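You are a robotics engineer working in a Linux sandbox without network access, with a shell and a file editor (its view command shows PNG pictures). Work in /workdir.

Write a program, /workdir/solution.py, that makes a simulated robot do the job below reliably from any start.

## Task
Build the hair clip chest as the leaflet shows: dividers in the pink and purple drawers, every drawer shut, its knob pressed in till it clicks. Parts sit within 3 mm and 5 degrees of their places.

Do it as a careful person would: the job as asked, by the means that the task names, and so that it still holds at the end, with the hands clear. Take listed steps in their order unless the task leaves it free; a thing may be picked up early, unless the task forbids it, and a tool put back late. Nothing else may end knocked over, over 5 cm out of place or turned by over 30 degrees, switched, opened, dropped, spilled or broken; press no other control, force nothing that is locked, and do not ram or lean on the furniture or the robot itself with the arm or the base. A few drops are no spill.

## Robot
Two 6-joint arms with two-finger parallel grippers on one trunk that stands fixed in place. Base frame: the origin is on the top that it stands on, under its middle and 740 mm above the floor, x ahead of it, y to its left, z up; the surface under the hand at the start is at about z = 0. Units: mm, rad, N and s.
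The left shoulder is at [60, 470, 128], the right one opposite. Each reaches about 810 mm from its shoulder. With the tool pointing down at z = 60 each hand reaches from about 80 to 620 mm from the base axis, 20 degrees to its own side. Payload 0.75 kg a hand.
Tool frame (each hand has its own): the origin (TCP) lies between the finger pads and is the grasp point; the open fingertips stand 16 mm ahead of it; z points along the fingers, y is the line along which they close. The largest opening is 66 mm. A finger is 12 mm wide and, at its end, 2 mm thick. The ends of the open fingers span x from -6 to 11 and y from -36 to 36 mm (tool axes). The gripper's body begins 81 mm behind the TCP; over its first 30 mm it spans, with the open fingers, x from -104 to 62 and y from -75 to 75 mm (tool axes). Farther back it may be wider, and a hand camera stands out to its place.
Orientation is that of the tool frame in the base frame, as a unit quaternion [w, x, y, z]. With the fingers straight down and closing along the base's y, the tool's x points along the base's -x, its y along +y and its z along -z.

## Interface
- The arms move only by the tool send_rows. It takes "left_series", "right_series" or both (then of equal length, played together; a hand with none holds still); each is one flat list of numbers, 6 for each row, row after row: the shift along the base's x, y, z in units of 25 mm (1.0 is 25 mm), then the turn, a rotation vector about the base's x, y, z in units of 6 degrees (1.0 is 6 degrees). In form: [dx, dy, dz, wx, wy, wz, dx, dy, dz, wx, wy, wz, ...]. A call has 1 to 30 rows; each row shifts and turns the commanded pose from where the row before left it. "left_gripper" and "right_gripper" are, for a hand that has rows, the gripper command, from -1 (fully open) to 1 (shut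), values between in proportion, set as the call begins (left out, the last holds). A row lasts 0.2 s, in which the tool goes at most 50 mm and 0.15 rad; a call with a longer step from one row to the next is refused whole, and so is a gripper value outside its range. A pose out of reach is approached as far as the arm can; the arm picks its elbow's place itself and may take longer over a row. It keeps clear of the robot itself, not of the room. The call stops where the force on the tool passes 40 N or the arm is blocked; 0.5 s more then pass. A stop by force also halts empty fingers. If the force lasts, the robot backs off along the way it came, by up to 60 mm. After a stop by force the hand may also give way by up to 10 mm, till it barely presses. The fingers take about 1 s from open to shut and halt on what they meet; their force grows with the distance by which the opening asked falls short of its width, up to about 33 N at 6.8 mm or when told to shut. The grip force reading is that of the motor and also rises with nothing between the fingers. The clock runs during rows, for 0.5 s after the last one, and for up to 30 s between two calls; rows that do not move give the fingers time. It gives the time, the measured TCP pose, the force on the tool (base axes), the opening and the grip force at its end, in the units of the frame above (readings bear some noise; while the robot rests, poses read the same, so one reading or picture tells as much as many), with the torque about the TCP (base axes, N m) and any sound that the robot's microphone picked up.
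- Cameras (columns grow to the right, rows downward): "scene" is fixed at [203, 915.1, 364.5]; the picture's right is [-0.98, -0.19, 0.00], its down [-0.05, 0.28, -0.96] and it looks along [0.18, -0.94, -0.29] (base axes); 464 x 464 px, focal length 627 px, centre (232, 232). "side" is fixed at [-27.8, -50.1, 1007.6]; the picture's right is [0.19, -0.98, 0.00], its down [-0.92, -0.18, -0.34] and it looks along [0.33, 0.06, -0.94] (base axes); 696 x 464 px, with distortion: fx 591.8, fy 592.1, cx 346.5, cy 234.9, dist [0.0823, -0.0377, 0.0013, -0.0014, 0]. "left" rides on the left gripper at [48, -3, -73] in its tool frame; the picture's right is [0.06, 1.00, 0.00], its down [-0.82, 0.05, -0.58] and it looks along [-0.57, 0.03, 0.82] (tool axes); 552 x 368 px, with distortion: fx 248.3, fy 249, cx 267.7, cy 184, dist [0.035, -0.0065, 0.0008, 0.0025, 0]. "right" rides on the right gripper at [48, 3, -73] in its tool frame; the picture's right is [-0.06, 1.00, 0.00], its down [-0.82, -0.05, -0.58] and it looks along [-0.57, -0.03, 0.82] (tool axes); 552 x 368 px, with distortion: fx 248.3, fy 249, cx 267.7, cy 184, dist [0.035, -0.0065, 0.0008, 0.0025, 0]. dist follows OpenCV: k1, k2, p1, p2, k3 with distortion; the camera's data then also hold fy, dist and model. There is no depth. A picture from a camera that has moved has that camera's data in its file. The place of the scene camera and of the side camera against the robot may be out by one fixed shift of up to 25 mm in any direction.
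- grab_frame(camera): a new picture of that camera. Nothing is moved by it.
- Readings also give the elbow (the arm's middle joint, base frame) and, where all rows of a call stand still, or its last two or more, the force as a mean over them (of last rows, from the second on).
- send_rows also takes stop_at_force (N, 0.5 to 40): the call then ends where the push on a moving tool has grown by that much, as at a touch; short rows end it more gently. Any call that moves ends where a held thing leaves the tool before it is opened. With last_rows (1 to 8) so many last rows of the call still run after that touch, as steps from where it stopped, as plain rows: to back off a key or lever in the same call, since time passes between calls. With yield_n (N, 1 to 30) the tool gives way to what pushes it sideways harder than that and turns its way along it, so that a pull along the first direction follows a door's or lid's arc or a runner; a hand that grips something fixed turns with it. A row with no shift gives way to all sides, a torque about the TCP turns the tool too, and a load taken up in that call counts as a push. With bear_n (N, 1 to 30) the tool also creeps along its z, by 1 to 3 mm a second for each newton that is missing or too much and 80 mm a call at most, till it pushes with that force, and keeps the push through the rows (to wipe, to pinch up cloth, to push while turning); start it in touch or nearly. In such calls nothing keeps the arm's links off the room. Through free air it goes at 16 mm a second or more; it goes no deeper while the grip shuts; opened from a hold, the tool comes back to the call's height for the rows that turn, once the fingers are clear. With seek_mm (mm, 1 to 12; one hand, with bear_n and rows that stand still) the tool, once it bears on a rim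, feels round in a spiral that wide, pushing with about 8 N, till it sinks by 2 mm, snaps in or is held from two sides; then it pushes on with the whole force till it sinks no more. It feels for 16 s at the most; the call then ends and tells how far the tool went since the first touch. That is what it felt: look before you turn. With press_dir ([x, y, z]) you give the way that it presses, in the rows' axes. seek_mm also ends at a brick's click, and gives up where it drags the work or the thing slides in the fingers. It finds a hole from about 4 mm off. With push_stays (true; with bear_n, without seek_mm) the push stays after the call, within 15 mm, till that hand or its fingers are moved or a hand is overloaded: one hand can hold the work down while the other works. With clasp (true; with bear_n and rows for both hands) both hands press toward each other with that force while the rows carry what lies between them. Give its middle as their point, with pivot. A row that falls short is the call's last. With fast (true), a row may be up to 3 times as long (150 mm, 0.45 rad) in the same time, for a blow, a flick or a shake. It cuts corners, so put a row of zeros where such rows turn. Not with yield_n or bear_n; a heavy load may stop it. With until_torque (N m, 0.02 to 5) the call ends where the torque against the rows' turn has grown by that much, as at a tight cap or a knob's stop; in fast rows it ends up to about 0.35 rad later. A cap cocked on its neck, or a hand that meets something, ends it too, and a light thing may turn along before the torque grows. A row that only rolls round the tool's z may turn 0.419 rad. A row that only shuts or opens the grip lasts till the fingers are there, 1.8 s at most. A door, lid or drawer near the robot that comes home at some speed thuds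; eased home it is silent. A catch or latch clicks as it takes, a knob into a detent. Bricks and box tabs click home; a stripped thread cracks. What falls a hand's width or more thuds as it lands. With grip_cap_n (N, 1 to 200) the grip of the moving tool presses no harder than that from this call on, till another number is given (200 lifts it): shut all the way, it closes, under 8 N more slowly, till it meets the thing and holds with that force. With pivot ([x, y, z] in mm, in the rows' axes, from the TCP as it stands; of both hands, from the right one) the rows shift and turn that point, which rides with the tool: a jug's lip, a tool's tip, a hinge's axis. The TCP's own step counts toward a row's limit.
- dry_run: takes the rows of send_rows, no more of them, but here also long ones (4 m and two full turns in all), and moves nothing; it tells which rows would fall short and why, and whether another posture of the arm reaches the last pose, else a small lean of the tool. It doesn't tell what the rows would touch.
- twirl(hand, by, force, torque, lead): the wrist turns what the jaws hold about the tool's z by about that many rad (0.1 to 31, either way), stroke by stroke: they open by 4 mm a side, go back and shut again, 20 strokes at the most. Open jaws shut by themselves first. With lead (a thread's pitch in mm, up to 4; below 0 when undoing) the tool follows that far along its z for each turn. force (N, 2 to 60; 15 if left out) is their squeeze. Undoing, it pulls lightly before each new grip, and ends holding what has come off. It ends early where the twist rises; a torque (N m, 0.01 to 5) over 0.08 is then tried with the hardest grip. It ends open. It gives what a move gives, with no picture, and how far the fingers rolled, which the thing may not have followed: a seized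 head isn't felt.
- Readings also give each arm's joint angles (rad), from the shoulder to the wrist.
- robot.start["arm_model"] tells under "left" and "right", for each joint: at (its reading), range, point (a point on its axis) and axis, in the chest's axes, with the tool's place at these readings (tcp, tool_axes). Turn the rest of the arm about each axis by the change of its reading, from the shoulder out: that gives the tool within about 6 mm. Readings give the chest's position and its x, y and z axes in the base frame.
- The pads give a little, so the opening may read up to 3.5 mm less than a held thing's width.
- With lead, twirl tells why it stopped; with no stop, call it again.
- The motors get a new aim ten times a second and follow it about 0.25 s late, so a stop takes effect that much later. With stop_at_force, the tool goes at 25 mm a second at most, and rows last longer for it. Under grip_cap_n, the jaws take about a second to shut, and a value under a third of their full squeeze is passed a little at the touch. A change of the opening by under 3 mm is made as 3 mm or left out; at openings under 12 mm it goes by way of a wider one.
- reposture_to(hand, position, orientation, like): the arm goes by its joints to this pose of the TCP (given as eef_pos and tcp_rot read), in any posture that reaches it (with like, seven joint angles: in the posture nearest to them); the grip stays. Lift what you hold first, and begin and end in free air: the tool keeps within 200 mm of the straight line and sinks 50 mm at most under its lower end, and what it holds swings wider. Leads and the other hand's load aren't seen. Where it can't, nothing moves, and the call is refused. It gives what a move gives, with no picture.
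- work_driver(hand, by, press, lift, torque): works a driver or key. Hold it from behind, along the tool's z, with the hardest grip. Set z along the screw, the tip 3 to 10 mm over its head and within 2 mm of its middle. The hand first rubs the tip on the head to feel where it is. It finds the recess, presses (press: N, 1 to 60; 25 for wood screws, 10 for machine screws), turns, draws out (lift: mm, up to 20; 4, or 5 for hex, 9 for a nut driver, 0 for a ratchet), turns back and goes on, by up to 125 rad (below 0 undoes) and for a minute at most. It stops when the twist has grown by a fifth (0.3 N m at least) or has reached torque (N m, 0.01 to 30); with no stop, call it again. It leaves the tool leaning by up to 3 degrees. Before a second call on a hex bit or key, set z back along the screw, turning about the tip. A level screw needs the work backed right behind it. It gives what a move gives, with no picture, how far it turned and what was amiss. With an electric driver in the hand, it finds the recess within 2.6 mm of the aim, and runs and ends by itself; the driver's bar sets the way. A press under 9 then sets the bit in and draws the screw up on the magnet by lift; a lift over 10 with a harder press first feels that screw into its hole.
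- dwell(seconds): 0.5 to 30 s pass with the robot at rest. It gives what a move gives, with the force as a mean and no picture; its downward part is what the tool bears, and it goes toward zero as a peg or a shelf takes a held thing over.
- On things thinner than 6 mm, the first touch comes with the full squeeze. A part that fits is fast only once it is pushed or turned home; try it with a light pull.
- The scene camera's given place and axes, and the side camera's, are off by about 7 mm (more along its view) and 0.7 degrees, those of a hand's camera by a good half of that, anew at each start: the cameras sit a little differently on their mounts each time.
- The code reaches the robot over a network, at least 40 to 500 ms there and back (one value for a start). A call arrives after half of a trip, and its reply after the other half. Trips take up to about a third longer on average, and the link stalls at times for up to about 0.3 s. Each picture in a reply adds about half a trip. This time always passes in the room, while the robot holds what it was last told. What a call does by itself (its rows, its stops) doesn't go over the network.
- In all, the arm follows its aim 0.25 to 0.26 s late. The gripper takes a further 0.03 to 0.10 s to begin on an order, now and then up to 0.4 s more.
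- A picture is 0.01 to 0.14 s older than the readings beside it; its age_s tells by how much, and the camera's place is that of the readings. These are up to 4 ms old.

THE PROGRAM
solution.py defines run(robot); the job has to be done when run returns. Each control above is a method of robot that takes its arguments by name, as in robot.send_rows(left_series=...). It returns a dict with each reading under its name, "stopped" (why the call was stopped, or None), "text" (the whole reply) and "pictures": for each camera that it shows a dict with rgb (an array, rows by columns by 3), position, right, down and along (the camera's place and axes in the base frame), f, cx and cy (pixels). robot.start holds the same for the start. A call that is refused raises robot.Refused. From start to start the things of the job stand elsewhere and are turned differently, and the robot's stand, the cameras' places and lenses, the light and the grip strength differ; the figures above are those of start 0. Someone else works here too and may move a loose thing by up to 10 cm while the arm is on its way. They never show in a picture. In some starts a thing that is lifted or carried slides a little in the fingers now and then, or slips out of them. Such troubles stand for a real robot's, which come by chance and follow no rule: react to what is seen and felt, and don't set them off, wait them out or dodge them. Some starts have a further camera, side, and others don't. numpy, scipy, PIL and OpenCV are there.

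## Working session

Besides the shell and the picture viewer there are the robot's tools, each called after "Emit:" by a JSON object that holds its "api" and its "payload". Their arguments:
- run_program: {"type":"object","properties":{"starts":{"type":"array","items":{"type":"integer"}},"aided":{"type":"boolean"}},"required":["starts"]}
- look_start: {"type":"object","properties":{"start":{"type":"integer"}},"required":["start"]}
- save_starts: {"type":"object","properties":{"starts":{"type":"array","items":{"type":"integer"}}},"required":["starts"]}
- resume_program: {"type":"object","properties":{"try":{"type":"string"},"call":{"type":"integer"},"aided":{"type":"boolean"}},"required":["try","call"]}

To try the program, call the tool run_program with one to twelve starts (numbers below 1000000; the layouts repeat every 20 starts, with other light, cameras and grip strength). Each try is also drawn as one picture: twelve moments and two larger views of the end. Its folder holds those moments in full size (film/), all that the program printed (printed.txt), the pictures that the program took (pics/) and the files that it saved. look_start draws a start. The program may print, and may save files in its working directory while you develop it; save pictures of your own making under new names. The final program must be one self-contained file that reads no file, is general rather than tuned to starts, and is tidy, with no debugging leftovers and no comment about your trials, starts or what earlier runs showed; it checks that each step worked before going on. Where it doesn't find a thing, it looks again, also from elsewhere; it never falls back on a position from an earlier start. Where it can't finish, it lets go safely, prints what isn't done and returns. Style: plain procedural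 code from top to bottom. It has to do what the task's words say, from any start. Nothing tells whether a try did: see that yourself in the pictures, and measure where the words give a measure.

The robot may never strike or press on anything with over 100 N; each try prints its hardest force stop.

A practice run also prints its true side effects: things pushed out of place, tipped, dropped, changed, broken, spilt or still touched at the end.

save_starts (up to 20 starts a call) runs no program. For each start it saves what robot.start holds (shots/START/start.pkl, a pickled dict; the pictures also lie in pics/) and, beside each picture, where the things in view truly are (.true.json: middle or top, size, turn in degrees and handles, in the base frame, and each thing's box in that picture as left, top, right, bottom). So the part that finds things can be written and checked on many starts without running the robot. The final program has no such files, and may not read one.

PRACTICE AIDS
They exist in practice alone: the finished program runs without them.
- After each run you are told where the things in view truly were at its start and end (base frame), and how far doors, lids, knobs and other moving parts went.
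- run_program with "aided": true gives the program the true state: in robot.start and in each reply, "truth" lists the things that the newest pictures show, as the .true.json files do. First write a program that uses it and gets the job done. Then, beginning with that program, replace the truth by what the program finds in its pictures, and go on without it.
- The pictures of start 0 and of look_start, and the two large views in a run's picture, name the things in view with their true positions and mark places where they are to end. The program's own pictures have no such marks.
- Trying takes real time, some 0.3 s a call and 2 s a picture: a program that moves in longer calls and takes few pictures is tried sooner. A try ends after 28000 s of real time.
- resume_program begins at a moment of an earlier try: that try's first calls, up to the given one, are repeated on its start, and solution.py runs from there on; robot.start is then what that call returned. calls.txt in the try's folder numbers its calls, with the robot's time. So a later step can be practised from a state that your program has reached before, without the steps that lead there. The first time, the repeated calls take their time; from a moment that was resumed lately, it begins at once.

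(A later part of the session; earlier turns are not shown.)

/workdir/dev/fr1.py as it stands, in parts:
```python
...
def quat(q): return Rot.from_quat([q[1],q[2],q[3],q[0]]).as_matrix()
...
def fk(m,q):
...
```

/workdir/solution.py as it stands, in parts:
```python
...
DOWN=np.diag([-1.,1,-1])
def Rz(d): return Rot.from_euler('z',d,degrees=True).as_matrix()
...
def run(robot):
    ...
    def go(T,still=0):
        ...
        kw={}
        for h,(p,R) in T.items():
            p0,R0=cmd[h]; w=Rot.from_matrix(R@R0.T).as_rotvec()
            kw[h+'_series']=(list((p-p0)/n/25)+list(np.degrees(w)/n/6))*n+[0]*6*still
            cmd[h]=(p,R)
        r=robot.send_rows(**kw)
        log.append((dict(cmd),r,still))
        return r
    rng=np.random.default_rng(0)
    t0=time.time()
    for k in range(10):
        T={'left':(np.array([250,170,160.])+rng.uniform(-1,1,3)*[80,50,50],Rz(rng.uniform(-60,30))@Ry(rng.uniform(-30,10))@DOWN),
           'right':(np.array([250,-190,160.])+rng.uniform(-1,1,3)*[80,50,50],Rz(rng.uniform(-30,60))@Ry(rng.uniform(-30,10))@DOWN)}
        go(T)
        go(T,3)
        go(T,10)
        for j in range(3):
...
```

```bash
cd /workdir; cat > dev/plot.py <<'EOF'
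import numpy as np,cv2
COL=[(200,0,0),(0,0,220),(0,150,0),(200,0,200),(0,160,200),(100,100,100),(0,0,0)]
def panel(series,w=900,h=200,title='',dots=True,x=None,lines=True):
    im=np.full((h,w,3),255,np.uint8)
    lo=min(np.nanmin(s) for s in series);hi=max(np.nanmax(s) for s in series)
    if hi-lo<1e-9: hi=lo+1
    Y=lambda v:int(h-12-(v-lo)/(hi-lo)*(h-28))
    if lo<0<hi: cv2.line(im,(0,Y(0)),(w,Y(0)),(200,200,200))
    for k,s in enumerate(series):
        xs=np.arange(len(s)) if x is None else np.asarray(x[k] if isinstance(x,list) else x)
        xa=np.concatenate(x) if isinstance(x,list) else xs
        X=40+(xs-xa.min())/max(1e-9,xa.max()-xa.min())*(w-50)
        pts=[(int(a),Y(v)) for a,v in zip(X,s) if np.isfinite(v)]
        if lines: cv2.polylines(im,[np.array(pts,np.int32)],False,COL[k%7],1,cv2.LINE_AA)
        if dots:
            for p in pts: cv2.circle(im,p,2,COL[k%7],-1)
    cv2.putText(im,'%.3g'%hi,(0,20),0,.4,(0,0,0));cv2.putText(im,'%.3g'%lo,(0,h-8),0,.4,(0,0,0));cv2.putText(im,title,(60,12),0,.45,(0,0,0))
    cv2.rectangle(im,(0,0),(w-1,h-1),(0,0,0))
    return im
EOF
cat > dev/fr2.py <<'EOF'
from fr1 import *
from plot import *
cols=[]
for run,h in [('004_start19','left'),('004_start10','right')]:
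    M,L=pickle.load(open(f'runs/{run}/log.pkl','rb'))
    Q=[];D=[]
    for i,(cmd,r,st) in enumerate(L):
        q=np.array(r[h+'_joint angles'])[J]
        P,R,Jm=fk(M[h],q)
        p=np.array(r[h+'_eef_pos']);Rr=quat(r[h+'_tcp_rot'])
        e=np.r_[cmd[h][0]-p,Rot.from_matrix(cmd[h][1]@Rr.T).as_rotvec()]
        D.append(np.linalg.solve(Jm,e)*1000);Q.append(q*1000)
    Q=np.array(Q);D=np.array(D);mv=np.vstack([np.zeros(6),np.diff(Q,axis=0)])
    cols.append(np.vstack([panel([D[:,j],np.clip(mv[:,j],-15,15)],title=f'{h} j{j} lag(blue) moved(red)') for j in range(6)]))
cv2.imwrite('v/a.png',np.hstack(cols))
EOF
python3 dev/fr2.py
```

```text
(no output)
```

View /workdir/v/a.png

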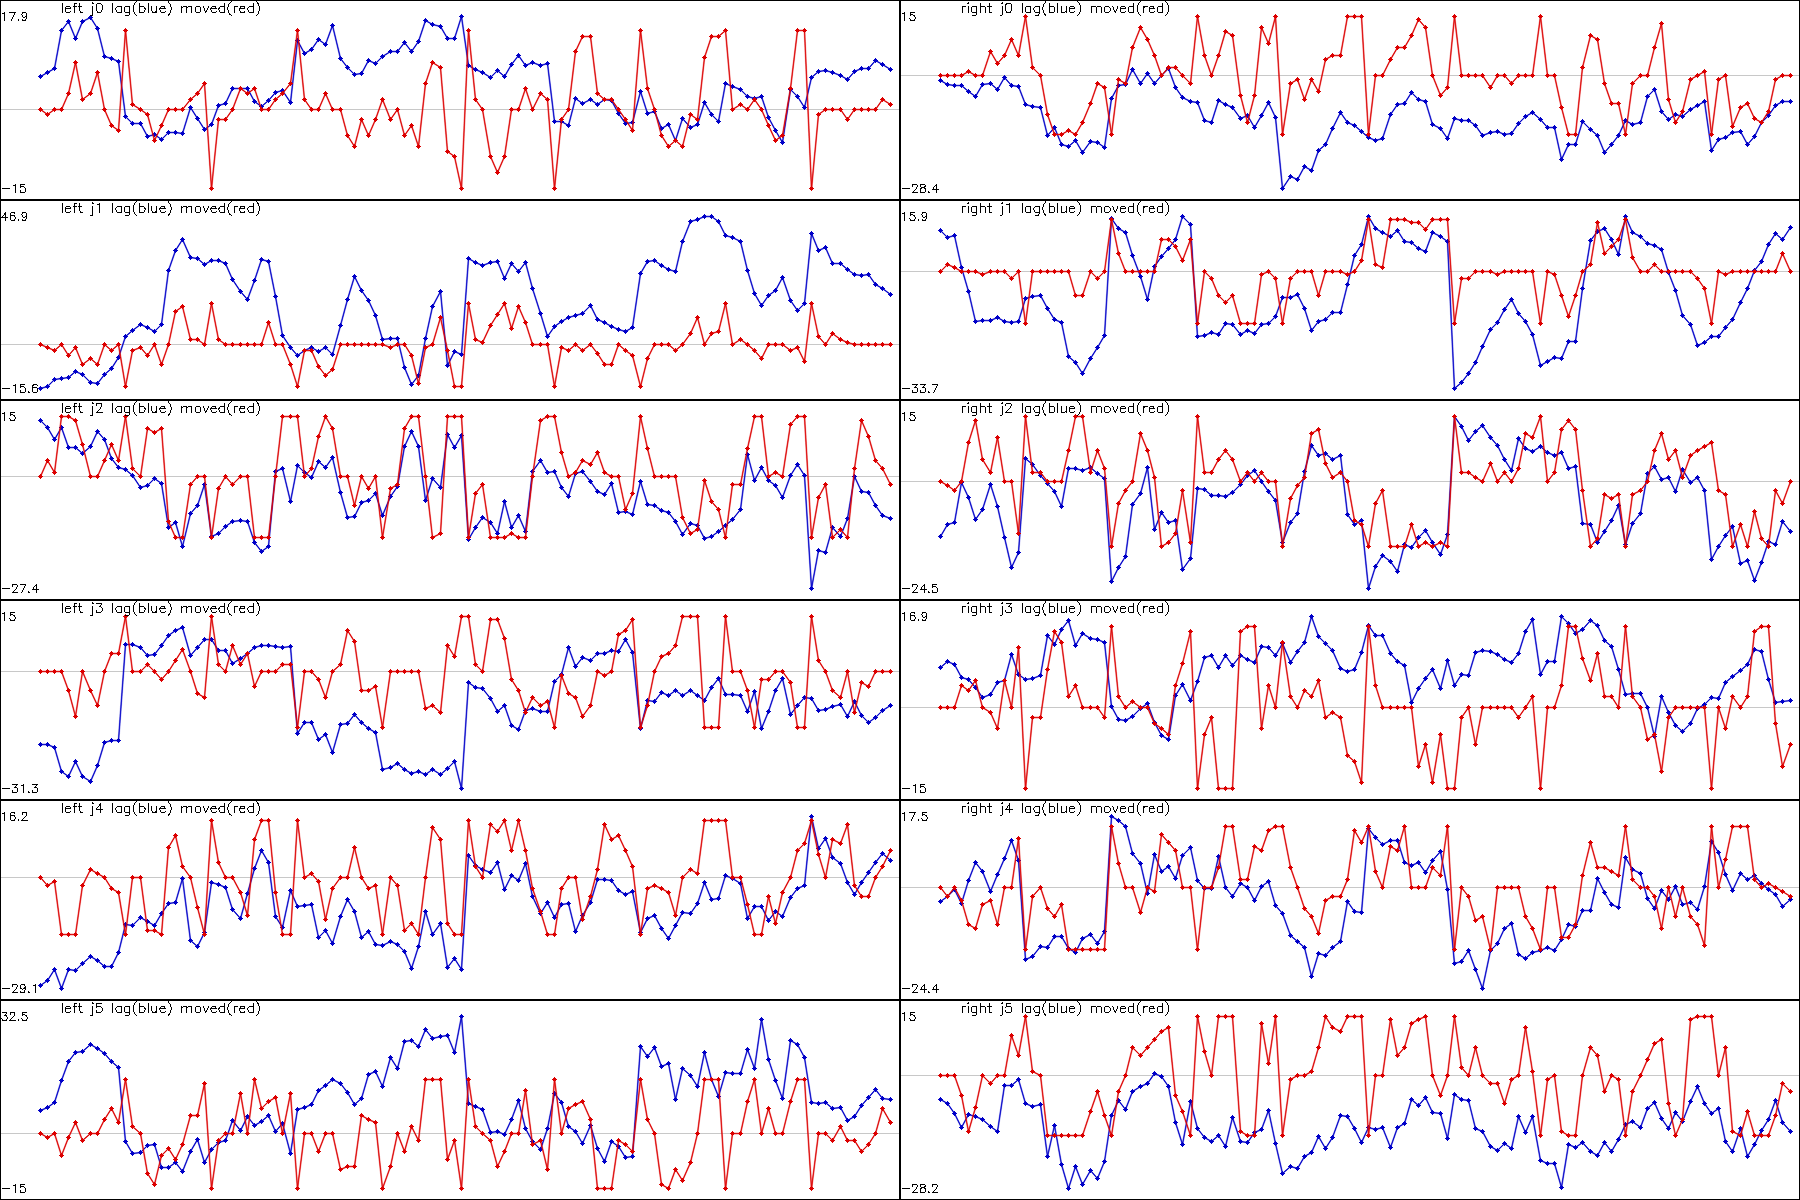

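```bash
cd /workdir; python3 - <<'EOF'
s=open('solution.py').read()
i=s.index('    rng=np.random')
s=s[:i]+'''    T={'left':(np.array([250,120,160.]),DOWN),'right':(np.array([250,-120,160.]),Rz(45)@DOWN)}
    go(T); 
    for k in range(6): go(T,5)
    seq=[1]*10+[-1]*20+[1]*20+[-1]*10
    for ax in (2,0):
        for sg in seq:
            d=np.zeros(3); d[ax]=2*sg
            T={'left':(T['left'][0]+d,T['left'][1]),'right':(T['right'][0]+d*0.5,T['right'][1])}
            go(T)
    for k in range(5):
        go({h:(T[h][0]+[30,0,50],T[h][1]) for h in T})
        go(T)
    for k in range(5):
        go({h:(T[h][0],Rz(40)@T[h][1]) for h in T})
        go(T)
    for k in range(5):
        go({h:(T[h][0]+[0,60*(1 if h=='left' else -1),0],T[h][1]) for h in T})
        go(T)
    pickle.dump((s['arm_model'],log),open('log.pkl','wb'))
'''
open('solution.py','w').write(s)
EOF
```

```text
(no output)
```

Emit:
{"api": "run_program", "payload": {"starts": [19]}}

```text
start 19: the program ran to its end; ended at 159 s after 157 calls; force stops 0; side effects: none; picture: runs/005_start19/film.png
truly, at the start (base frame, mm): clip chest base middle [398.0, 28.0, 32.0], turned -96.0 degrees; chest tier middle [307.0, 385.0, 27.0], turned -90.0 degrees; chest tier middle [439.0, 385.0, 27.0], turned -90.0 degrees; chest top middle [454.0, 228.0, 22.0], turned -90.0 degrees; purple chest drawer middle [434.0, -237.0, 21.0], turned -88.0 degrees; white drawer divider middle [366.0, 283.0, 19.0], turned 0.0 degrees; purple chest drawer middle [312.0, -155.0, 21.0], turned -88.0 degrees; white drawer divider middle [366.0, 248.0, 19.0], turned 0.0 degrees; green chest drawer middle [317.0, -327.0, 21.0], turned -88.0 degrees; green chest drawer middle [432.0, -151.0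, 21.0], turned -88.0 degrees; pink chest drawer middle [314.0, -241.0, 21.0], turned -88.0 degrees; white drawer divider middle [366.0, 213.0, 19.0], turned 0.0 degrees; pink chest drawer middle [437.0, -323.0, 21.0], turned -88.0 degrees; white drawer divider middle [366.0, 178.0, 19.0], turned 0.0 degrees; drawer knob middle [275.0, 270.0, 16.0], turned 90.0 degrees; drawer knob middle [275.0, 230.0, 16.0], turned 90.0 degrees
truly, at the end (base frame, mm): clip chest base middle [398.0, 28.0, 32.0], turned -96.0 degrees; chest tier middle [307.0, 385.0, 27.0], turned -90.0 degrees; chest tier middle [439.0, 385.0, 27.0], turned -90.0 degrees; chest top middle [454.0, 228.0, 22.0], turned -90.0 degrees; purple chest drawer middle [434.0, -237.0, 21.0], turned -88.0 degrees; white drawer divider middle [366.0, 283.0, 19.0], turned 0.0 degrees; purple chest drawer middle [312.0, -155.0, 21.0], turned -88.0 degrees; white drawer divider middle [366.0, 248.0, 19.0], turned 0.0 degrees; green chest drawer middle [317.0, -327.0, 21.0], turned -88.0 degrees; green chest drawer middle [432.0, -151.0, 21.0], turned -88.0 degrees; pink chest drawer middle [314.0, -241.0, 21.0], turned -88.0 degrees; white drawer divider middle [366.0, 213.0, 19.0], turned 0.0 degrees; pink chest drawer middle [437.0, -323.0, 21.0], turned -88.0 degrees; white drawer divider middle [366.0, 178.0, 19.0], turned 0.0 degrees; drawer knob middle [275.0, 270.0, 16.0], turned 90.0 degrees; drawer knob middle [275.0, 230.0, 16.0], turned 90.0 degrees
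/workdir/runs/005_start19 2 ['Refused', 'start']
```

```bash
cd /workdir; cat > dev/fr3.py <<'EOF'
from fr1 import *
from plot import *
import sys
cols=[]
for h in ['left','right']:
    M,L=pickle.load(open(f'runs/{sys.argv[1]}/log.pkl','rb'))
    Q=[];D=[];E=[]
    for i,(cmd,r,st) in enumerate(L):
        q=np.array(r[h+'_joint angles'])[J]
        P,R,Jm=fk(M[h],q)
        p=np.array(r[h+'_eef_pos']);Rr=quat(r[h+'_tcp_rot'])
        e=np.r_[cmd[h][0]-P,Rot.from_matrix(cmd[h][1]@R.T).as_rotvec()]
        D.append(np.linalg.solve(Jm,e)*1000);Q.append(q*1000);E.append(e*[1,1,1,1e3,1e3,1e3])
    Q=np.array(Q);D=np.array(D);E=np.array(E);mv=np.vstack([np.zeros(6),np.diff(Q,axis=0)])
    cols.append(np.vstack([panel([D[:,j],np.clip(mv[:,j],-15,15)],h=160,title=f'{h} j{j} lag(blue) moved(red)') for j in range(6)]+[panel(list(E.T[:3]),h=160,title='e pos'),panel(list(E.T[3:]),h=160,title='e rot')]))
cv2.imwrite('v/a.png',np.hstack(cols))
EOF
python3 dev/fr3.py 005_start19
```

```text
(no output)
```

View /workdir/v/a.png

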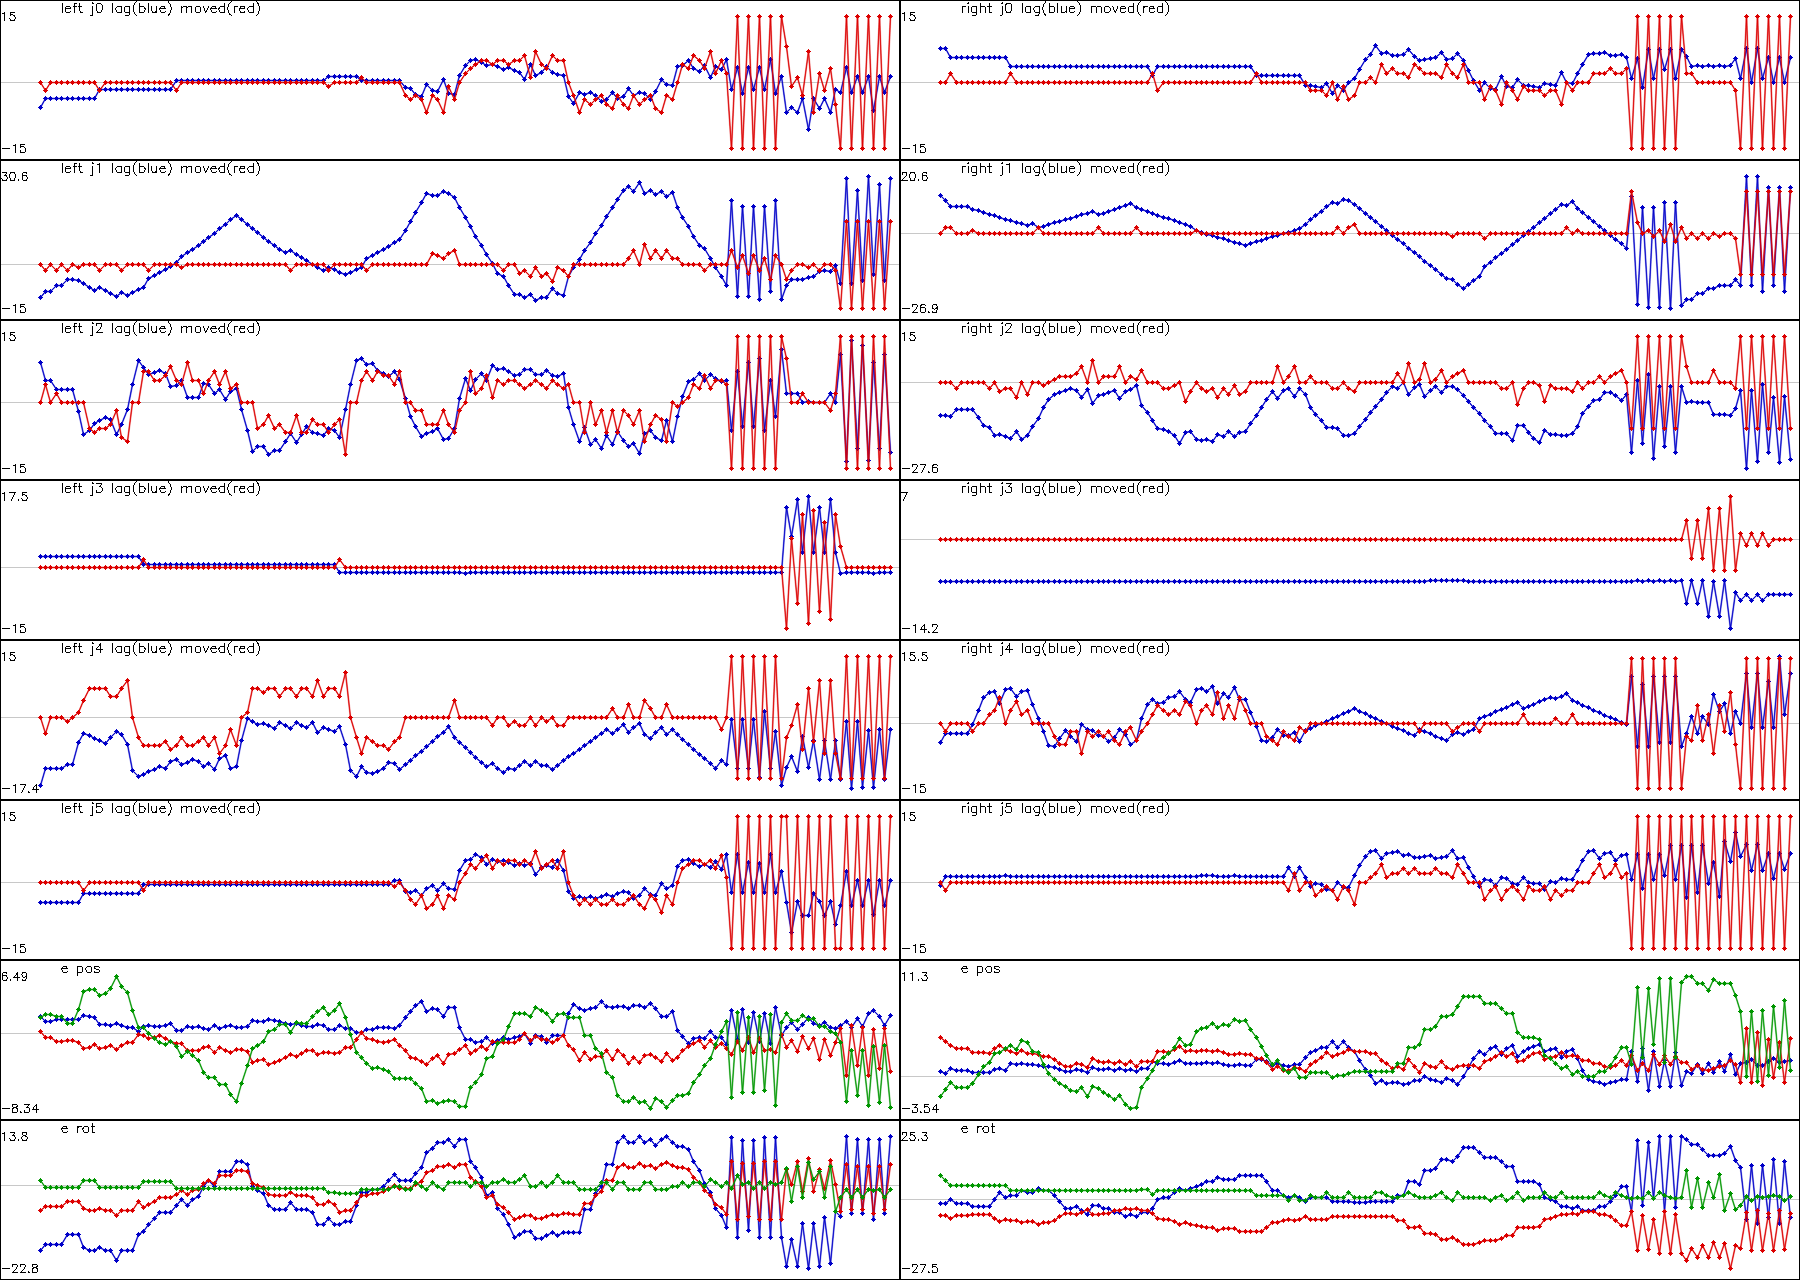

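```bash
cd /workdir; cat > dev/v0.py <<'EOF'
import numpy as np,cv2,pickle
from scipy.spatial.transform import Rotation as Rot
np.set_printoptions(precision=2,suppress=True,linewidth=200)
def rot(v): return cv2.Rodrigues(np.asarray(v,float))[0]
def logr(R): return Rot.from_matrix(R).as_rotvec()
def pose(p=(0,0,0),R=None):
    T=np.eye(4);T[:3,3]=p
    if R is not None:T[:3,:3]=R
    return T
def Rz(d): return rot([0,0,np.radians(d)])
def Ry(d): return rot([0,np.radians(d),0])
def Rx(d): return rot([np.radians(d),0,0])
def inv(T): return pose(-T[:3,:3].T@T[:3,3],T[:3,:3].T)
def app(T,P): return np.asarray(P,float)@T[:3,:3].T+T[:3,3]
def quat(q): return Rot.from_quat([q[1],q[2],q[3],q[0]]).as_matrix()
def campose(p):
    R=np.array([p['right'],p['down'],p['along']]).T
    u,_,vt=np.linalg.svd(R);return pose(p['position'],u@vt)
def proj(p,X):
    x=X[...,0]/X[...,2];y=X[...,1]/X[...,2]
    k1,k2,p1,p2,k3=p.get('dist',[0]*5);r=x*x+y*y;g=1+r*(k1+r*(k2+r*k3))
    return np.stack([p['f']*(x*g+2*p1*x*y+p2*(r+2*x*x))+p['cx']-.5,p.get('fy',p['f'])*(y*g+p1*(r+2*y*y)+2*p2*x*y)+p['cy']-.5],-1)
def ray(p,uv):
    K=np.array([[p['f'],0,p['cx']-.5],[0,p.get('fy',p['f']),p['cy']-.5],[0,0,1]])
    n=cv2.undistortPoints(np.asarray(uv,float).reshape(-1,1,2),K,np.array(p.get('dist',[0.]*5),float)).reshape(-1,2)
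    return np.c_[n,np.ones(len(n))]
def tier_boxes(d,z=0):
    H=d['H'];s=68-d['side'];b=50-d['back'];m=d['mid']/2
    return [(-68,68,-50,50,z,z+d['floor']),(-68,-s,-50,50,z,z+H),(s,68,-50,50,z,z+H),(-68,68,b,50,z,z+H),(-m,m,-50+d['midf'],50,z,z+H)]
def boxes(kind,d):
    if kind=='tier': return tier_boxes(d)
    if kind=='base': return tier_boxes(d,d['pl'])+[(-78,78,-59+d['plo'],59+d['plo'],0,d['pl'])]
    if kind=='drawer':
        w=d['dw']/2;i=w-d['wall'];H=d['dh']
        return [(-w,w,-47,47,0,d['dfl']),(-w,-i,-47,47,0,H),(i,w,-47,47,0,H),(-w,w,47-d['dback'],47,0,H),(-w,w,-47,-47+d['dfront'],0,H)]
D0=dict(H=41,side=8,back=6,mid=6,floor=5,midf=0,pl=18,plo=0,dw=56,wall=3,dh=34,dfl=3,dback=3,dfront=7)
def inside(B,P):
    return ((P[:,None,:]>B[None,:,0::2])&(P[:,None,:]<B[None,:,1::2])).all(2).any(1)
def edges(B,step=3.):
    B=np.array(B,float);out=[]
    for bi,b in enumerate(B):
        for a in range(3):
            u,v=(a+1)%3,(a+2)%3
            L=b[2*a+1]-b[2*a];n=max(1,int(round(L/step)))
            for su in (0,1):
                for sv in (0,1):
                    for f in (np.arange(n)+.5)/n:
                        P=np.zeros(3);P[a]=b[2*a]+f*L;P[u]=b[2*u+su];P[v]=b[2*v+sv]
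                        n1=np.eye(3)[u]*(2*su-1);n2=np.eye(3)[v]*(2*sv-1)
                        out.append(np.r_[P,np.eye(3)[a],n1,n2,bi,a,su,sv,f])
    E=np.array(out);P,n1,n2=E[:,:3],E[:,6:9],E[:,9:12]
    k=~inside(B,P+.2*(n1-n2))&~inside(B,P+.2*(n2-n1))&~inside(B,P+.2*(n1+n2))
    return E[k]
def repoint(E,B):
    B=np.array(B,float);bi,a,su,sv=E[:,12:16].astype(int).T;f=E[:,16];u=(a+1)%3;v=(a+2)%3
    P=np.zeros((len(E),3));i=np.arange(len(E))
    P[i,a]=B[bi,2*a]*(1-f)+B[bi,2*a+1]*f;P[i,u]=B[bi,2*u+su];P[i,v]=B[bi,2*v+sv]
    return P
def hidden(B,eye,P):
    B=np.array(B,float);d=P-eye;d=np.where(np.abs(d)<1e-9,1e-9,d)
    t1=(B[None,:,0::2]+.15-eye)/d[:,None];t2=(B[None,:,1::2]-.15-eye)/d[:,None]
    a=np.minimum(t1,t2).max(2);b=np.maximum(t1,t2).min(2)
    return ((a<b)&(a<1)&(b>0)).any(1)
def samp(im,uv):
    s=uv.shape[:-1]
    m=uv.reshape(s[0],-1,2).astype(np.float32)
    return cv2.remap(im,m,None,cv2.INTER_CUBIC,borderMode=cv2.BORDER_REPLICATE).reshape(s+(-1,))
def prep(p):
    im=p['rgb'].astype(np.float32);L=np.log(cv2.GaussianBlur(im,(0,0),.7)+12)
    return L,cv2.GaussianBlur(im,(0,0),.7)
def fmask(p,thr=None):
    g=cv2.GaussianBlur(p['rgb'].max(2),(0,0),1.5);h,w=g.shape
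    m=np.zeros((h,w),np.uint8)
    for poly in ([(0,130),(180,125),(200,135),(200,175),(120,368),(0,368)],[(552,140),(360,140),(340,145),(340,180),(410,368),(552,368)]): cv2.fillPoly(m,[np.array(poly)],1)
    return m>0
def measure(p,im,T,E,B,R,mask):
    eye=inv(T)[:3,3];P=E[:,:3];X=app(T,P)
    uv=proj(p,X);h,w=mask.shape
    k=(X[:,2]>15)&(uv[:,0]>4)&(uv[:,0]<w-5)&(uv[:,1]>4)&(uv[:,1]<h-5)&(np.hypot(X[:,0],X[:,1])<1.6*X[:,2])
    k[k]&=~mask[uv[k,1].astype(int),uv[k,0].astype(int)]
    k[k]&=~hidden(B,eye,P[k])
    idx=np.flatnonzero(k);uv=uv[k]
    t=proj(p,app(T,P[k]+.5*E[k,3:6]))-uv;t/=np.linalg.norm(t,axis=1,keepdims=True)+1e-9;n=np.c_[-t[:,1],t[:,0]]
    ds=np.arange(-R-1,R+1.01,.5)
    pr=sum(samp(im,uv[:,None]+n[:,None]*ds[None,:,None]+t[:,None]*o) for o in(-1.5,0,1.5))/3
    g=np.linalg.norm(pr[:,2:]-pr[:,:-2],axis=2);ds=ds[1:-1]
    mx=(g[:,1:-1]>=g[:,2:])&(g[:,1:-1]>g[:,:-2])
    sc=np.where(mx,np.minimum(g[:,1:-1],10)*np.exp(-.5*(ds[1:-1]/(R*.7))**2),0)
    j=sc.argmax(1)+1;i=np.arange(len(j))
    a,b,c=g[i,j-1],g[i,j],g[i,j+1]
    d=ds[j]+.25*(a-c)/np.minimum(a-2*b+c,-1e-6)
    ok=(sc.max(1)>0)&(b>1.5)
    return idx[ok],(uv+n*d[:,None])[ok],n[ok],np.minimum(b[ok]/6,1)
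def step(T,x): return T@pose(x[:3],rot(x[3:]))
def fit(p,T,E,B,Rs=(8,6,4,3,2,1.5,1.5),mask=None):
    L,im=prep(p);mask=fmask(p) if mask is None else mask
    for R in Rs:
        idx,m,n,w=measure(p,im,T,E,B,R,mask)
        if len(idx)<20: return None
        for it in range(4):
            f=lambda T:((proj(p,app(T,E[idx,:3]))-m)*n).sum(1)
            r=f(T);J=np.array([(f(step(T,e*1e-4))-r)/1e-4 for e in np.eye(6)]).T
            W=w/(1+(r/(R*.25))**2)
            T=step(T,-np.linalg.solve(J.T@(J*W[:,None])+np.diag([.01]*3+[300]*3),J.T@(W*r)))
    return T,(idx,m,n,w),r
def search(p,T,E,B,rng=30):
    L,im=prep(p);mask=fmask(p);best=[]
    gx=cv2.Sobel(im,-1,1,0)/8;gy=cv2.Sobel(im,-1,0,1)/8;G=[]
    for a in np.arange(8)*np.pi/8:
        g=np.linalg.norm(gx*np.cos(a)+gy*np.sin(a),axis=2)-np.linalg.norm(gy*np.cos(a)-gx*np.sin(a),axis=2)
        g=np.clip(g-.4,0,3);g[mask]=.5
        G.append(np.pad(cv2.GaussianBlur(g.astype(np.float32),(0,0),1.5),rng+1,constant_values=.5))
    for s in (.92,.96,1,1.04,1.08):
      for yaw in(-4,-2,0,2,4):
        T1=T@pose(R=Rz(yaw));T1[:3,3]*=s
        X=app(T1,E[:,:3]);uv=proj(p,X);h,w=mask.shape
        k=(X[:,2]>15)&(uv[:,0]>0)&(uv[:,0]<w-1)&(uv[:,1]>0)&(uv[:,1]<h-1)&(np.hypot(X[:,0],X[:,1])<1.6*X[:,2])
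        k&=~hidden(B,inv(T1)[:3,3],E[:,:3])
        t=proj(p,app(T1,E[:,:3]+.5*E[:,3:6]))-uv
        b=np.round(np.arctan2(t[:,0],-t[:,1])/np.pi*8).astype(int)%8
        S=np.zeros((2*rng+1,)*2,np.float32)
        for (u,v),bb in zip(np.round(uv[k]).astype(int),b[k]): S+=G[bb][v+1:v+2*rng+2,u+1:u+2*rng+2]
        if k.sum()<30: continue
        S/=k.sum();dv,du=np.array(np.unravel_index(S.argmax(),S.shape))-rng
        c=uv[k].mean(0);r0,r1=ray(p,[c,c+[du,dv]]);r0/=np.linalg.norm(r0);r1/=np.linalg.norm(r1)
        best.append((S.max(),pose(R=rot(np.cross(r0,r1)))@T1))
    best.sort(key=lambda a:-a[0]);return [b[1] for b in best[:4]]
def bright(a):
    a=a.astype(float); return np.clip(255*(a/np.percentile(a,99.5))**0.8,0,255).astype(np.uint8)
def draw(p,items,k=2):
    im=cv2.resize(bright(p['rgb'][:,:,::-1]),None,fx=k,fy=k,interpolation=cv2.INTER_CUBIC)
    for uv,col in items:
        for u in uv:
            if np.abs(u).max()<5000: cv2.circle(im,tuple(np.round(((u+.5)*k-.5)*8).astype(int)),8,col,-1,cv2.LINE_AA,3)
    return im
EOF
cat > solution.py <<'EOF'
import sys; sys.path.insert(0,'/workdir/dev')
from v0 import *
DOWN=np.diag([-1.,1,-1])
def run(robot):
    s=robot.start
    log=[]
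    truth={t['name']+str(t['centre']):t for t in s['truth']}
    base=[t for t in s['truth'] if 'base' in t['name']][0]
    cmd={}
    def rep(h,p,R):
        q=Rot.from_matrix(R).as_quat()
        r=robot.reposture_to(hand=h,position=list(map(float,p)),orientation=[q[3],q[0],q[1],q[2]],like=s[h+'_joint angles'])
        cmd[h]=(np.array(p,float),R); print(r['text'][:200]); return r
    def go(h,p,R,grip=None,pic=True):
        p=np.array(p,float);p0,R0=cmd[h]
        w=logr(R@R0.T)
        n=int(max(1,np.ceil(np.linalg.norm(p-p0)/25),np.ceil(np.linalg.norm(w)/0.12)))
        row=list((p-p0)/n/25)+list(np.degrees(w)/n/6)
        kw={h+'_series':row*n+[0]*6}
        if grip is not None: kw[h+'_gripper']=grip
        r=robot.send_rows(**kw)
        cmd[h]=(p,R)
        if [v for k,v in r.items() if 'reach' in k] or r['stopped']: print(h,p,r['stopped'],[v for k,v in r.items() if 'reach' in k])
        if pic:
            g=robot.grab_frame(camera=h)
            log.append((h,p,R,r,g['pictures'][h]))
        return r
    rep('left',[250,300,220],DOWN);rep('right',[250,-300,220],DOWN)
    rng=np.random.default_rng(1)
    c=np.array(base['centre'])
    for h,sg in (('left',1),('right',-1)):
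        for k in range(24):
            yaw=sg*rng.uniform(-100,20);tilt=rng.uniform(5,45) if k%3==0 else rng.uniform(0,15)
            R=Rz(yaw)@Ry(-tilt)@Rx(rng.uniform(-8,8))@DOWN
            view=R@np.array([-.35,0,.93]); dist=rng.uniform(170,260)
            p=c+[0,0,20]-view*dist-R@np.array([48,0,-73])
            p[2]=max(p[2],95)
            go(h,p,R)
        go(h,[250,300*sg,220],DOWN,pic=False)
    for k in range(14):
        R=Rz(rng.uniform(-20,100))@Ry(-rng.uniform(0,20))@DOWN
        go('right',[rng.uniform(260,400),rng.uniform(-300,-170),rng.uniform(75,130)],R)
    for k in range(14):
        R=Rz(rng.uniform(-100,60))@Ry(-rng.uniform(0,20))@DOWN
        go('left',[rng.uniform(270,420),rng.uniform(220,400),rng.uniform(85,140)],R)
    go('left',[250,200,220],DOWN,pic=False)
    for g in (-1,-.5,0,.5,.8,1):
        go('left',[250,200,220],Ry(-50)@DOWN,grip=g,pic=False);go('left',[250,200,220],Ry(-50)@DOWN,pic=False);go('left',[250,200,220],Ry(-50)@DOWN)
        go('right',[250,-200,220],Ry(-50)@DOWN,grip=g,pic=False);go('right',[250,-200,220],Ry(-50)@DOWN,pic=False);go('right',[250,-200,220],Ry(-50)@DOWN)
    pickle.dump((s,log),open('log.pkl','wb'))
EOF
```

```text
(no output)
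```

Emit:
{"api": "run_program", "payload": {"starts": [18,11,5], "aided": true}}

```text
start 18: the program ran to its end; ended at 321 s after 205 calls; force stops 0; side effects: none; picture: runs/006_start18/film.png
truly, at the start (base frame, mm): clip chest base middle [360.0, 8.0, 32.0], turned -154.0 degrees; chest tier middle [307.0, 385.0, 27.0], turned -90.0 degrees; chest tier middle [439.0, 385.0, 27.0], turned -90.0 degrees; chest top middle [454.0, 228.0, 22.0], turned -90.0 degrees; purple chest drawer middle [431.0, -245.0, 21.0], turned -86.0 degrees; white drawer divider middle [366.0, 283.0, 19.0], turned 0.0 degrees; purple chest drawer middle [304.0, -169.0, 21.0], turned -86.0 degrees; white drawer divider middle [366.0, 248.0, 19.0], turned 0.0 degrees; green chest drawer middle [318.0, -340.0, 21.0], turned -86.0 degrees; green chest drawer middle [424.0, -159.0, 21.0], turned -86.0 degrees; pink chest drawer middle [311.0, -254.0, 21.0], turned -86.0 degrees; white drawer divider middle [366.0, 213.0, 19.0], turned 0.0 degrees; pink chest drawer middle [437.0, -331.0, 21.0], turned -86.0 degrees; white drawer divider middle [366.0, 178.0, 19.0], turned 0.0 degrees; drawer knob middle [275.0, 270.0, 16.0], turned 90.0 degrees; drawer knob middle [275.0, 230.0, 16.0], turned 90.0 degrees
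truly, at the end (base frame, mm): clip chest base middle [360.0, 8.0, 32.0], turned -154.0 degrees; chest tier middle [307.0, 385.0, 27.0], turned -90.0 degrees; chest tier middle [439.0, 385.0, 27.0], turned -90.0 degrees; chest top middle [454.0, 228.0, 22.0], turned -90.0 degrees; purple chest drawer middle [431.0, -245.0, 21.0], turned -86.0 degrees; white drawer divider middle [366.0, 283.0, 19.0], turned 0.0 degrees; purple chest drawer middle [304.0, -169.0, 21.0], turned -86.0 degrees; white drawer divider middle [366.0, 248.0, 19.0], turned 0.0 degrees; green chest drawer middle [318.0, -340.0, 21.0], turned -86.0 degrees; green chest drawer middle [424.0, -159.0, 21.0], turned -86.0 degrees; pink chest drawer middle [311.0, -254.0, 21.0], turned -86.0 degrees; white drawer divider middle [366.0, 213.0, 19.0], turned 0.0 degrees; pink chest drawer middle [437.0, -331.0, 21.0], turned -86.0 degrees; white drawer divider middle [366.0, 178.0, 19.0], turned 0.0 degrees; drawer knob middle [275.0, 270.0, 16.0], turned 90.0 degrees; drawer knob middle [275.0, 230.0, 16.0], turned 90.0 degrees
t: 2.4
left_eef_pos: [250.9, 298.0, 214.9]
left_tcp_rot: [-0.011, 0.001, 1.0, 0.01]
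left_ft_force: [3.4, -3.1, 2.4]
left_wrist_torque: [0.1, 0.13, 0.03]
left_width: 65.9
left_grasp_force: 0.0
left_joi
t: 3.9
left_eef_pos: [250.4, 298.3, 214.4]
left_tcp_rot: [-0.011, 0.001, 1.0, 0.01]
left_ft_force: [2.5, -2.8, 1.3]
left_wrist_torque: [0.07, 0.07, 0.03]
left_width: 65.9
left_grasp_force: 0.1
left_jo

start 11: the program ran to its end; ended at 264 s after 205 calls; force stops 0; side effects: none; picture: runs/006_start11/film.png
truly, at the start (base frame, mm): clip chest base middle [338.0, 28.0, 32.0], turned -96.0 degrees; chest tier middle [257.0, 385.0, 27.0], turned -90.0 degrees; chest tier middle [389.0, 385.0, 27.0], turned -90.0 degrees; chest top middle [404.0, 228.0, 22.0], turned -90.0 degrees; purple chest drawer middle [381.0, -267.0, 21.0], turned -87.0 degrees; white drawer divider middle [316.0, 283.0, 19.0], turned 0.0 degrees; purple chest drawer middle [257.0, -188.0, 21.0], turned -87.0 degrees; white drawer divider middle [316.0, 248.0, 19.0], turned 0.0 degrees; green chest drawer middle [266.0, -360.0, 21.0], turned -87.0 degrees; green chest drawer middle [376.0, -182.0, 21.0], turned -87.0 degrees; pink chest drawer middle [261.0, -274.0, 21.0], turned -87.0 degrees; white drawer divider middle [316.0, 213.0, 19.0], turned 0.0 degrees; pink chest drawer middle [386.0, -353.0, 21.0], turned -87.0 degrees; white drawer divider middle [316.0, 178.0, 19.0], turned 0.0 degrees; drawer knob middle [225.0, 270.0, 16.0], turned 90.0 degrees; drawer knob middle [225.0, 230.0, 16.0], turned 90.0 degrees
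truly, at the end (base frame, mm): clip chest base middle [338.0, 28.0, 32.0], turned -96.0 degrees; chest tier middle [257.0, 385.0, 27.0], turned -90.0 degrees; chest tier middle [389.0, 385.0, 27.0], turned -90.0 degrees; chest top middle [404.0, 228.0, 22.0], turned -90.0 degrees; purple chest drawer middle [381.0, -267.0, 21.0], turned -87.0 degrees; white drawer divider middle [316.0, 283.0, 19.0], turned 0.0 degrees; purple chest drawer middle [257.0, -188.0, 21.0], turned -87.0 degrees; white drawer divider middle [316.0, 248.0, 19.0], turned 0.0 degrees; green chest drawer middle [266.0, -360.0, 21.0], turned -87.0 degrees; green chest drawer middle [376.0, -182.0, 21.0], turned -87.0 degrees; pink chest drawer middle [261.0, -274.0, 21.0], turned -87.0 degrees; white drawer divider middle [316.0, 213.0, 19.0], turned 0.0 degrees; pink chest drawer middle [386.0, -353.0, 21.0], turned -87.0 degrees; white drawer divider middle [316.0, 178.0, 19.0], turned 0.0 degrees; drawer knob middle [225.0, 270.0, 16.0], turned 90.0 degrees; drawer knob middle [225.0, 230.0, 16.0], turned 90.0 degrees
t: 2.4
left_eef_pos: [250.7, 298.0, 213.6]
left_tcp_rot: [-0.012, 0.0, 1.0, 0.01]
left_ft_force: [4.2, -2.5, 1.8]
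left_wrist_torque: [0.05, 0.12, 0.02]
left_width: 66.1
left_grasp_force: 0.1
left_join
t: 3.7
left_eef_pos: [250.4, 298.5, 213.3]
left_tcp_rot: [-0.012, 0.0, 1.0, 0.01]
left_ft_force: [2.5, -2.8, 2.6]
left_wrist_torque: [0.06, 0.08, 0.04]
left_width: 66.1
left_grasp_force: 0.0
left_join
right [305.68  46.04 136.52] None ['row 4 (row 4: the arm is stretched; short by 8.0 mm and 0.105 rad)']
right [356.63   2.23 156.1 ] None ['row 14 (row 14: the arm is stretched; short by 5.0 mm and 0.052 rad)']

start 5: the program ran to its end; ended at 342 s after 205 calls; force stops 0; side effects: none; picture: runs/006_start5/film.png
truly, at the start (base frame, mm): clip chest base middle [362.0, 29.0, 32.0], turned -142.0 degrees; chest tier middle [307.0, 385.0, 27.0], turned -90.0 degrees; chest tier middle [439.0, 385.0, 27.0], turned -90.0 degrees; chest top middle [454.0, 228.0, 22.0], turned -90.0 degrees; purple chest drawer middle [434.0, -249.0, 21.0], turned -87.0 degrees; white drawer divider middle [366.0, 283.0, 19.0], turned 0.0 degrees; purple chest drawer middle [309.0, -170.0, 21.0], turned -87.0 degrees; white drawer divider middle [366.0, 248.0, 19.0], turned 0.0 degrees; green chest drawer middle [319.0, -342.0, 21.0], turned -87.0 degrees; green chest drawer middle [429.0, -163.0, 21.0], turned -87.0 degrees; pink chest drawer middle [314.0, -256.0, 21.0], turned -87.0 degrees; white drawer divider middle [366.0, 213.0, 19.0], turned 0.0 degrees; pink chest drawer middle [439.0, -335.0, 21.0], turned -87.0 degrees; white drawer divider middle [366.0, 178.0, 19.0], turned 0.0 degrees; drawer knob middle [275.0, 270.0, 16.0], turned 90.0 degrees; drawer knob middle [275.0, 230.0, 16.0], turned 90.0 degrees
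truly, at the end (base frame, mm): clip chest base middle [362.0, 29.0, 32.0], turned -142.0 degrees; chest tier middle [307.0, 385.0, 27.0], turned -90.0 degrees; chest tier middle [439.0, 385.0, 27.0], turned -90.0 degrees; chest top middle [454.0, 228.0, 22.0], turned -90.0 degrees; purple chest drawer middle [434.0, -249.0, 21.0], turned -87.0 degrees; white drawer divider middle [366.0, 283.0, 19.0], turned 0.0 degrees; purple chest drawer middle [309.0, -170.0, 21.0], turned -87.0 degrees; white drawer divider middle [366.0, 248.0, 19.0], turned 0.0 degrees; green chest drawer middle [319.0, -342.0, 21.0], turned -87.0 degrees; green chest drawer middle [429.0, -163.0, 21.0], turned -87.0 degrees; pink chest drawer middle [314.0, -256.0, 21.0], turned -87.0 degrees; white drawer divider middle [366.0, 213.0, 19.0], turned 0.0 degrees; pink chest drawer middle [439.0, -335.0, 21.0], turned -87.0 degrees; white drawer divider middle [366.0, 178.0, 19.0], turned 0.0 degrees; drawer knob middle [275.0, 270.0, 16.0], turned 90.0 degrees; drawer knob middle [275.0, 230.0, 16.0], turned 90.0 degrees
t: 2.6
left_eef_pos: [251.4, 297.6, 213.6]
left_tcp_rot: [-0.009, 0.001, 1.0, 0.009]
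left_ft_force: [3.3, -3.7, 1.0]
left_wrist_torque: [0.1, 0.06, 0.0]
left_width: 65.9
left_grasp_force: 0.1
left_joi
t: 4.2
left_eef_pos: [250.7, 298.6, 213.5]
left_tcp_rot: [-0.009, 0.001, 1.0, 0.009]
left_ft_force: [2.5, -2.7, 0.9]
left_wrist_torque: [0.07, 0.03, 0.0]
left_width: 65.9
left_grasp_force: 0.0
left_jo
right [329.68  47.04 136.52] None ['row 2 (row 2: the arm is stretched; short by 4.0 mm and 0.052 rad)']
right [380.94  -2.92 156.51] None ['row 7 (row 7: the arm is stretched; short by 4.0 mm and 0.052 rad)']
right [380.63   3.23 156.1 ] None ['row 14 (row 14: the arm is stretched; short by 7.0 mm and 0.087 rad)']
```

```bash
cd /workdir; cat > dev/fit1.py <<'EOF'
from v0 import *
import sys
d=dict(D0); out=[]
B=boxes('base',d);E=edges(B)
ims=[]
for run in ['006_start18','006_start11','006_start5']:
    s,L=pickle.load(open(f'runs/{run}/log.pkl','rb'))
    b=[t for t in s['truth'] if 'base' in t['name']][0]
    W=pose(b['centre'][:2]+[0],Rz(b['yaw']))
    for i,(h,p,R,r,pic) in enumerate(L[:48]):
        C=campose(pic);T0=inv(C)@W
        res=[fit(pic,T,E,B,Rs=(4,3,2,1.5,1.5)) for T in search(pic,T0,E,B,40)]
        res=[a for a in res if a]
        T,(idx,m,n,w),rr=max(res,key=lambda a:(a[1][3]*(np.abs(a[2])<.5)).sum())
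        Ct=W@inv(T); e=np.r_[Ct[:3,3]-C[:3,3],np.degrees(logr(Ct[:3,:3]@C[:3,:3].T))]
        if i%4==0: print(run,h,i,e,len(idx),np.mean(np.abs(rr)<.5).round(2))
        out.append((run,i,h,T,W))
        if i%12==1: ims.append(draw(pic,[(proj(pic,app(T,E[idx,:3])),(0,0,255))])[:500,200:900])
pickle.dump(out,open('dev/fit1.pkl','wb'))
cv2.imwrite('v/a.jpg',np.vstack([np.hstack(ims[r*3:r*3+3]) for r in range(3)]))
EOF
time python3 dev/fit1.py
```

```text
006_start18 left 0 [  5.29 -10.72   0.02  -1.29   0.83   2.08] 586 0.73
006_start18 left 4 [-3.02 -9.22 -4.82  1.22  0.19  2.84] 441 0.69
006_start18 left 8 [ 5.46 -8.44 -3.91  0.25 -0.21  3.08] 580 0.69
006_start18 left 12 [ -3.34 -11.05  -2.9   -0.24   1.35   1.73] 509 0.75
006_start18 left 16 [ 5.32 -4.8  -6.44  0.22 -0.4   3.05] 454 0.78
006_start18 left 20 [ 3.73 -5.23 -6.72  0.12 -0.79  3.14] 344 0.84
006_start18 right 24 [-3.4  -6.17  4.1   0.59  1.74 -2.32] 584 0.71
006_start18 right 28 [-6.37 -0.56  6.29 -0.32  0.45 -2.65] 420 0.77
006_start18 right 32 [-5.04 -1.42  6.26  0.28  0.75 -2.34] 471 0.73
006_start18 right 36 [-9.15  0.13  5.53  0.86  1.48 -2.57] 514 0.73
006_start18 right 40 [-5.53 -1.6   5.21  0.74  1.13 -2.46] 587 0.68
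006_start18 right 44 [-2.24 -6.16  5.24  0.22  0.84 -2.4 ] 471 0.81
006_start11 left 0 [ 4.1  -1.49 -2.48  0.81 -1.14  0.15] 583 0.65
006_start11 left 4 [ 3.35 -0.4  -2.74  0.57 -0.59 -0.27] 401 0.74
006_start11 left 8 [ 5.    3.47 -2.62  0.39 -0.32 -0.35] 515 0.71
006_start11 left 12 [ 5.16 -2.36 -2.54  0.41 -0.09 -0.85] 526 0.76
006_start11 left 16 [ 4.53  2.03 -2.93  0.9   0.08 -0.25] 484 0.77
006_start11 left 20 [ 4.13  3.5  -2.84  0.53 -0.24 -0.34] 397 0.71
006_start11 right 24 [-3.82  1.19 -3.68  1.   -1.63 -1.49] 451 0.76
006_start11 right 28 [-7.    1.53 -3.8   1.2  -2.02 -1.26] 400 0.81
006_start11 right 32 [-8.12 -2.48  3.23  2.42 -2.5  -1.04] 475 0.69
006_start11 right 36 [-9.46  3.56 -4.83  2.44 -0.78  0.44] 533 0.68
006_start11 right 40 [-7.23  2.69 -3.82  1.34 -1.69 -1.09] 598 0.79
006_start11 right 44 [-7.64  1.28 -3.9   1.11 -2.62 -1.66] 428 0.75
006_start5 left 0 [ 7.49  4.58  0.29  2.27 -0.05  2.23] 483 0.74
006_start5 left 4 [2.17 4.28 7.79 2.96 2.06 0.48] 481 0.7
006_start5 left 8 [ 8.3  -0.11  8.48  3.83  1.58  1.5 ] 496 0.72
006_start5 left 12 [-2.43  1.68  2.32  0.71  2.93 -1.58] 557 0.7
006_start5 left 16 [ 7.76 -0.03  5.52  3.77  1.27  1.19] 486 0.81
006_start5 left 20 [5.77 0.99 6.48 3.31 0.99 1.47] 397 0.82
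006_start5 right 24 [-1.41 -5.88 12.6  -2.05  0.75 -2.18] 520 0.57
006_start5 right 28 [ 2.32  0.15 -0.88 -2.18  1.26 -1.84] 419 0.65
006_start5 right 32 [ 3.45 -0.3  -1.71 -2.34  1.   -1.78] 428 0.75
006_start5 right 36 [10.28 -5.44 -1.48 -1.37  2.37 -2.39] 519 0.7
006_start5 right 40 [ 6.23 -0.88  0.55 -2.    2.37 -1.5 ] 572 0.68
006_start5 right 44 [ 6.69 -8.61 -3.56 -1.29  2.17 -0.73] 487 0.75
real	0m51.987s
user	0m47.872s
sys	0m3.099s
```

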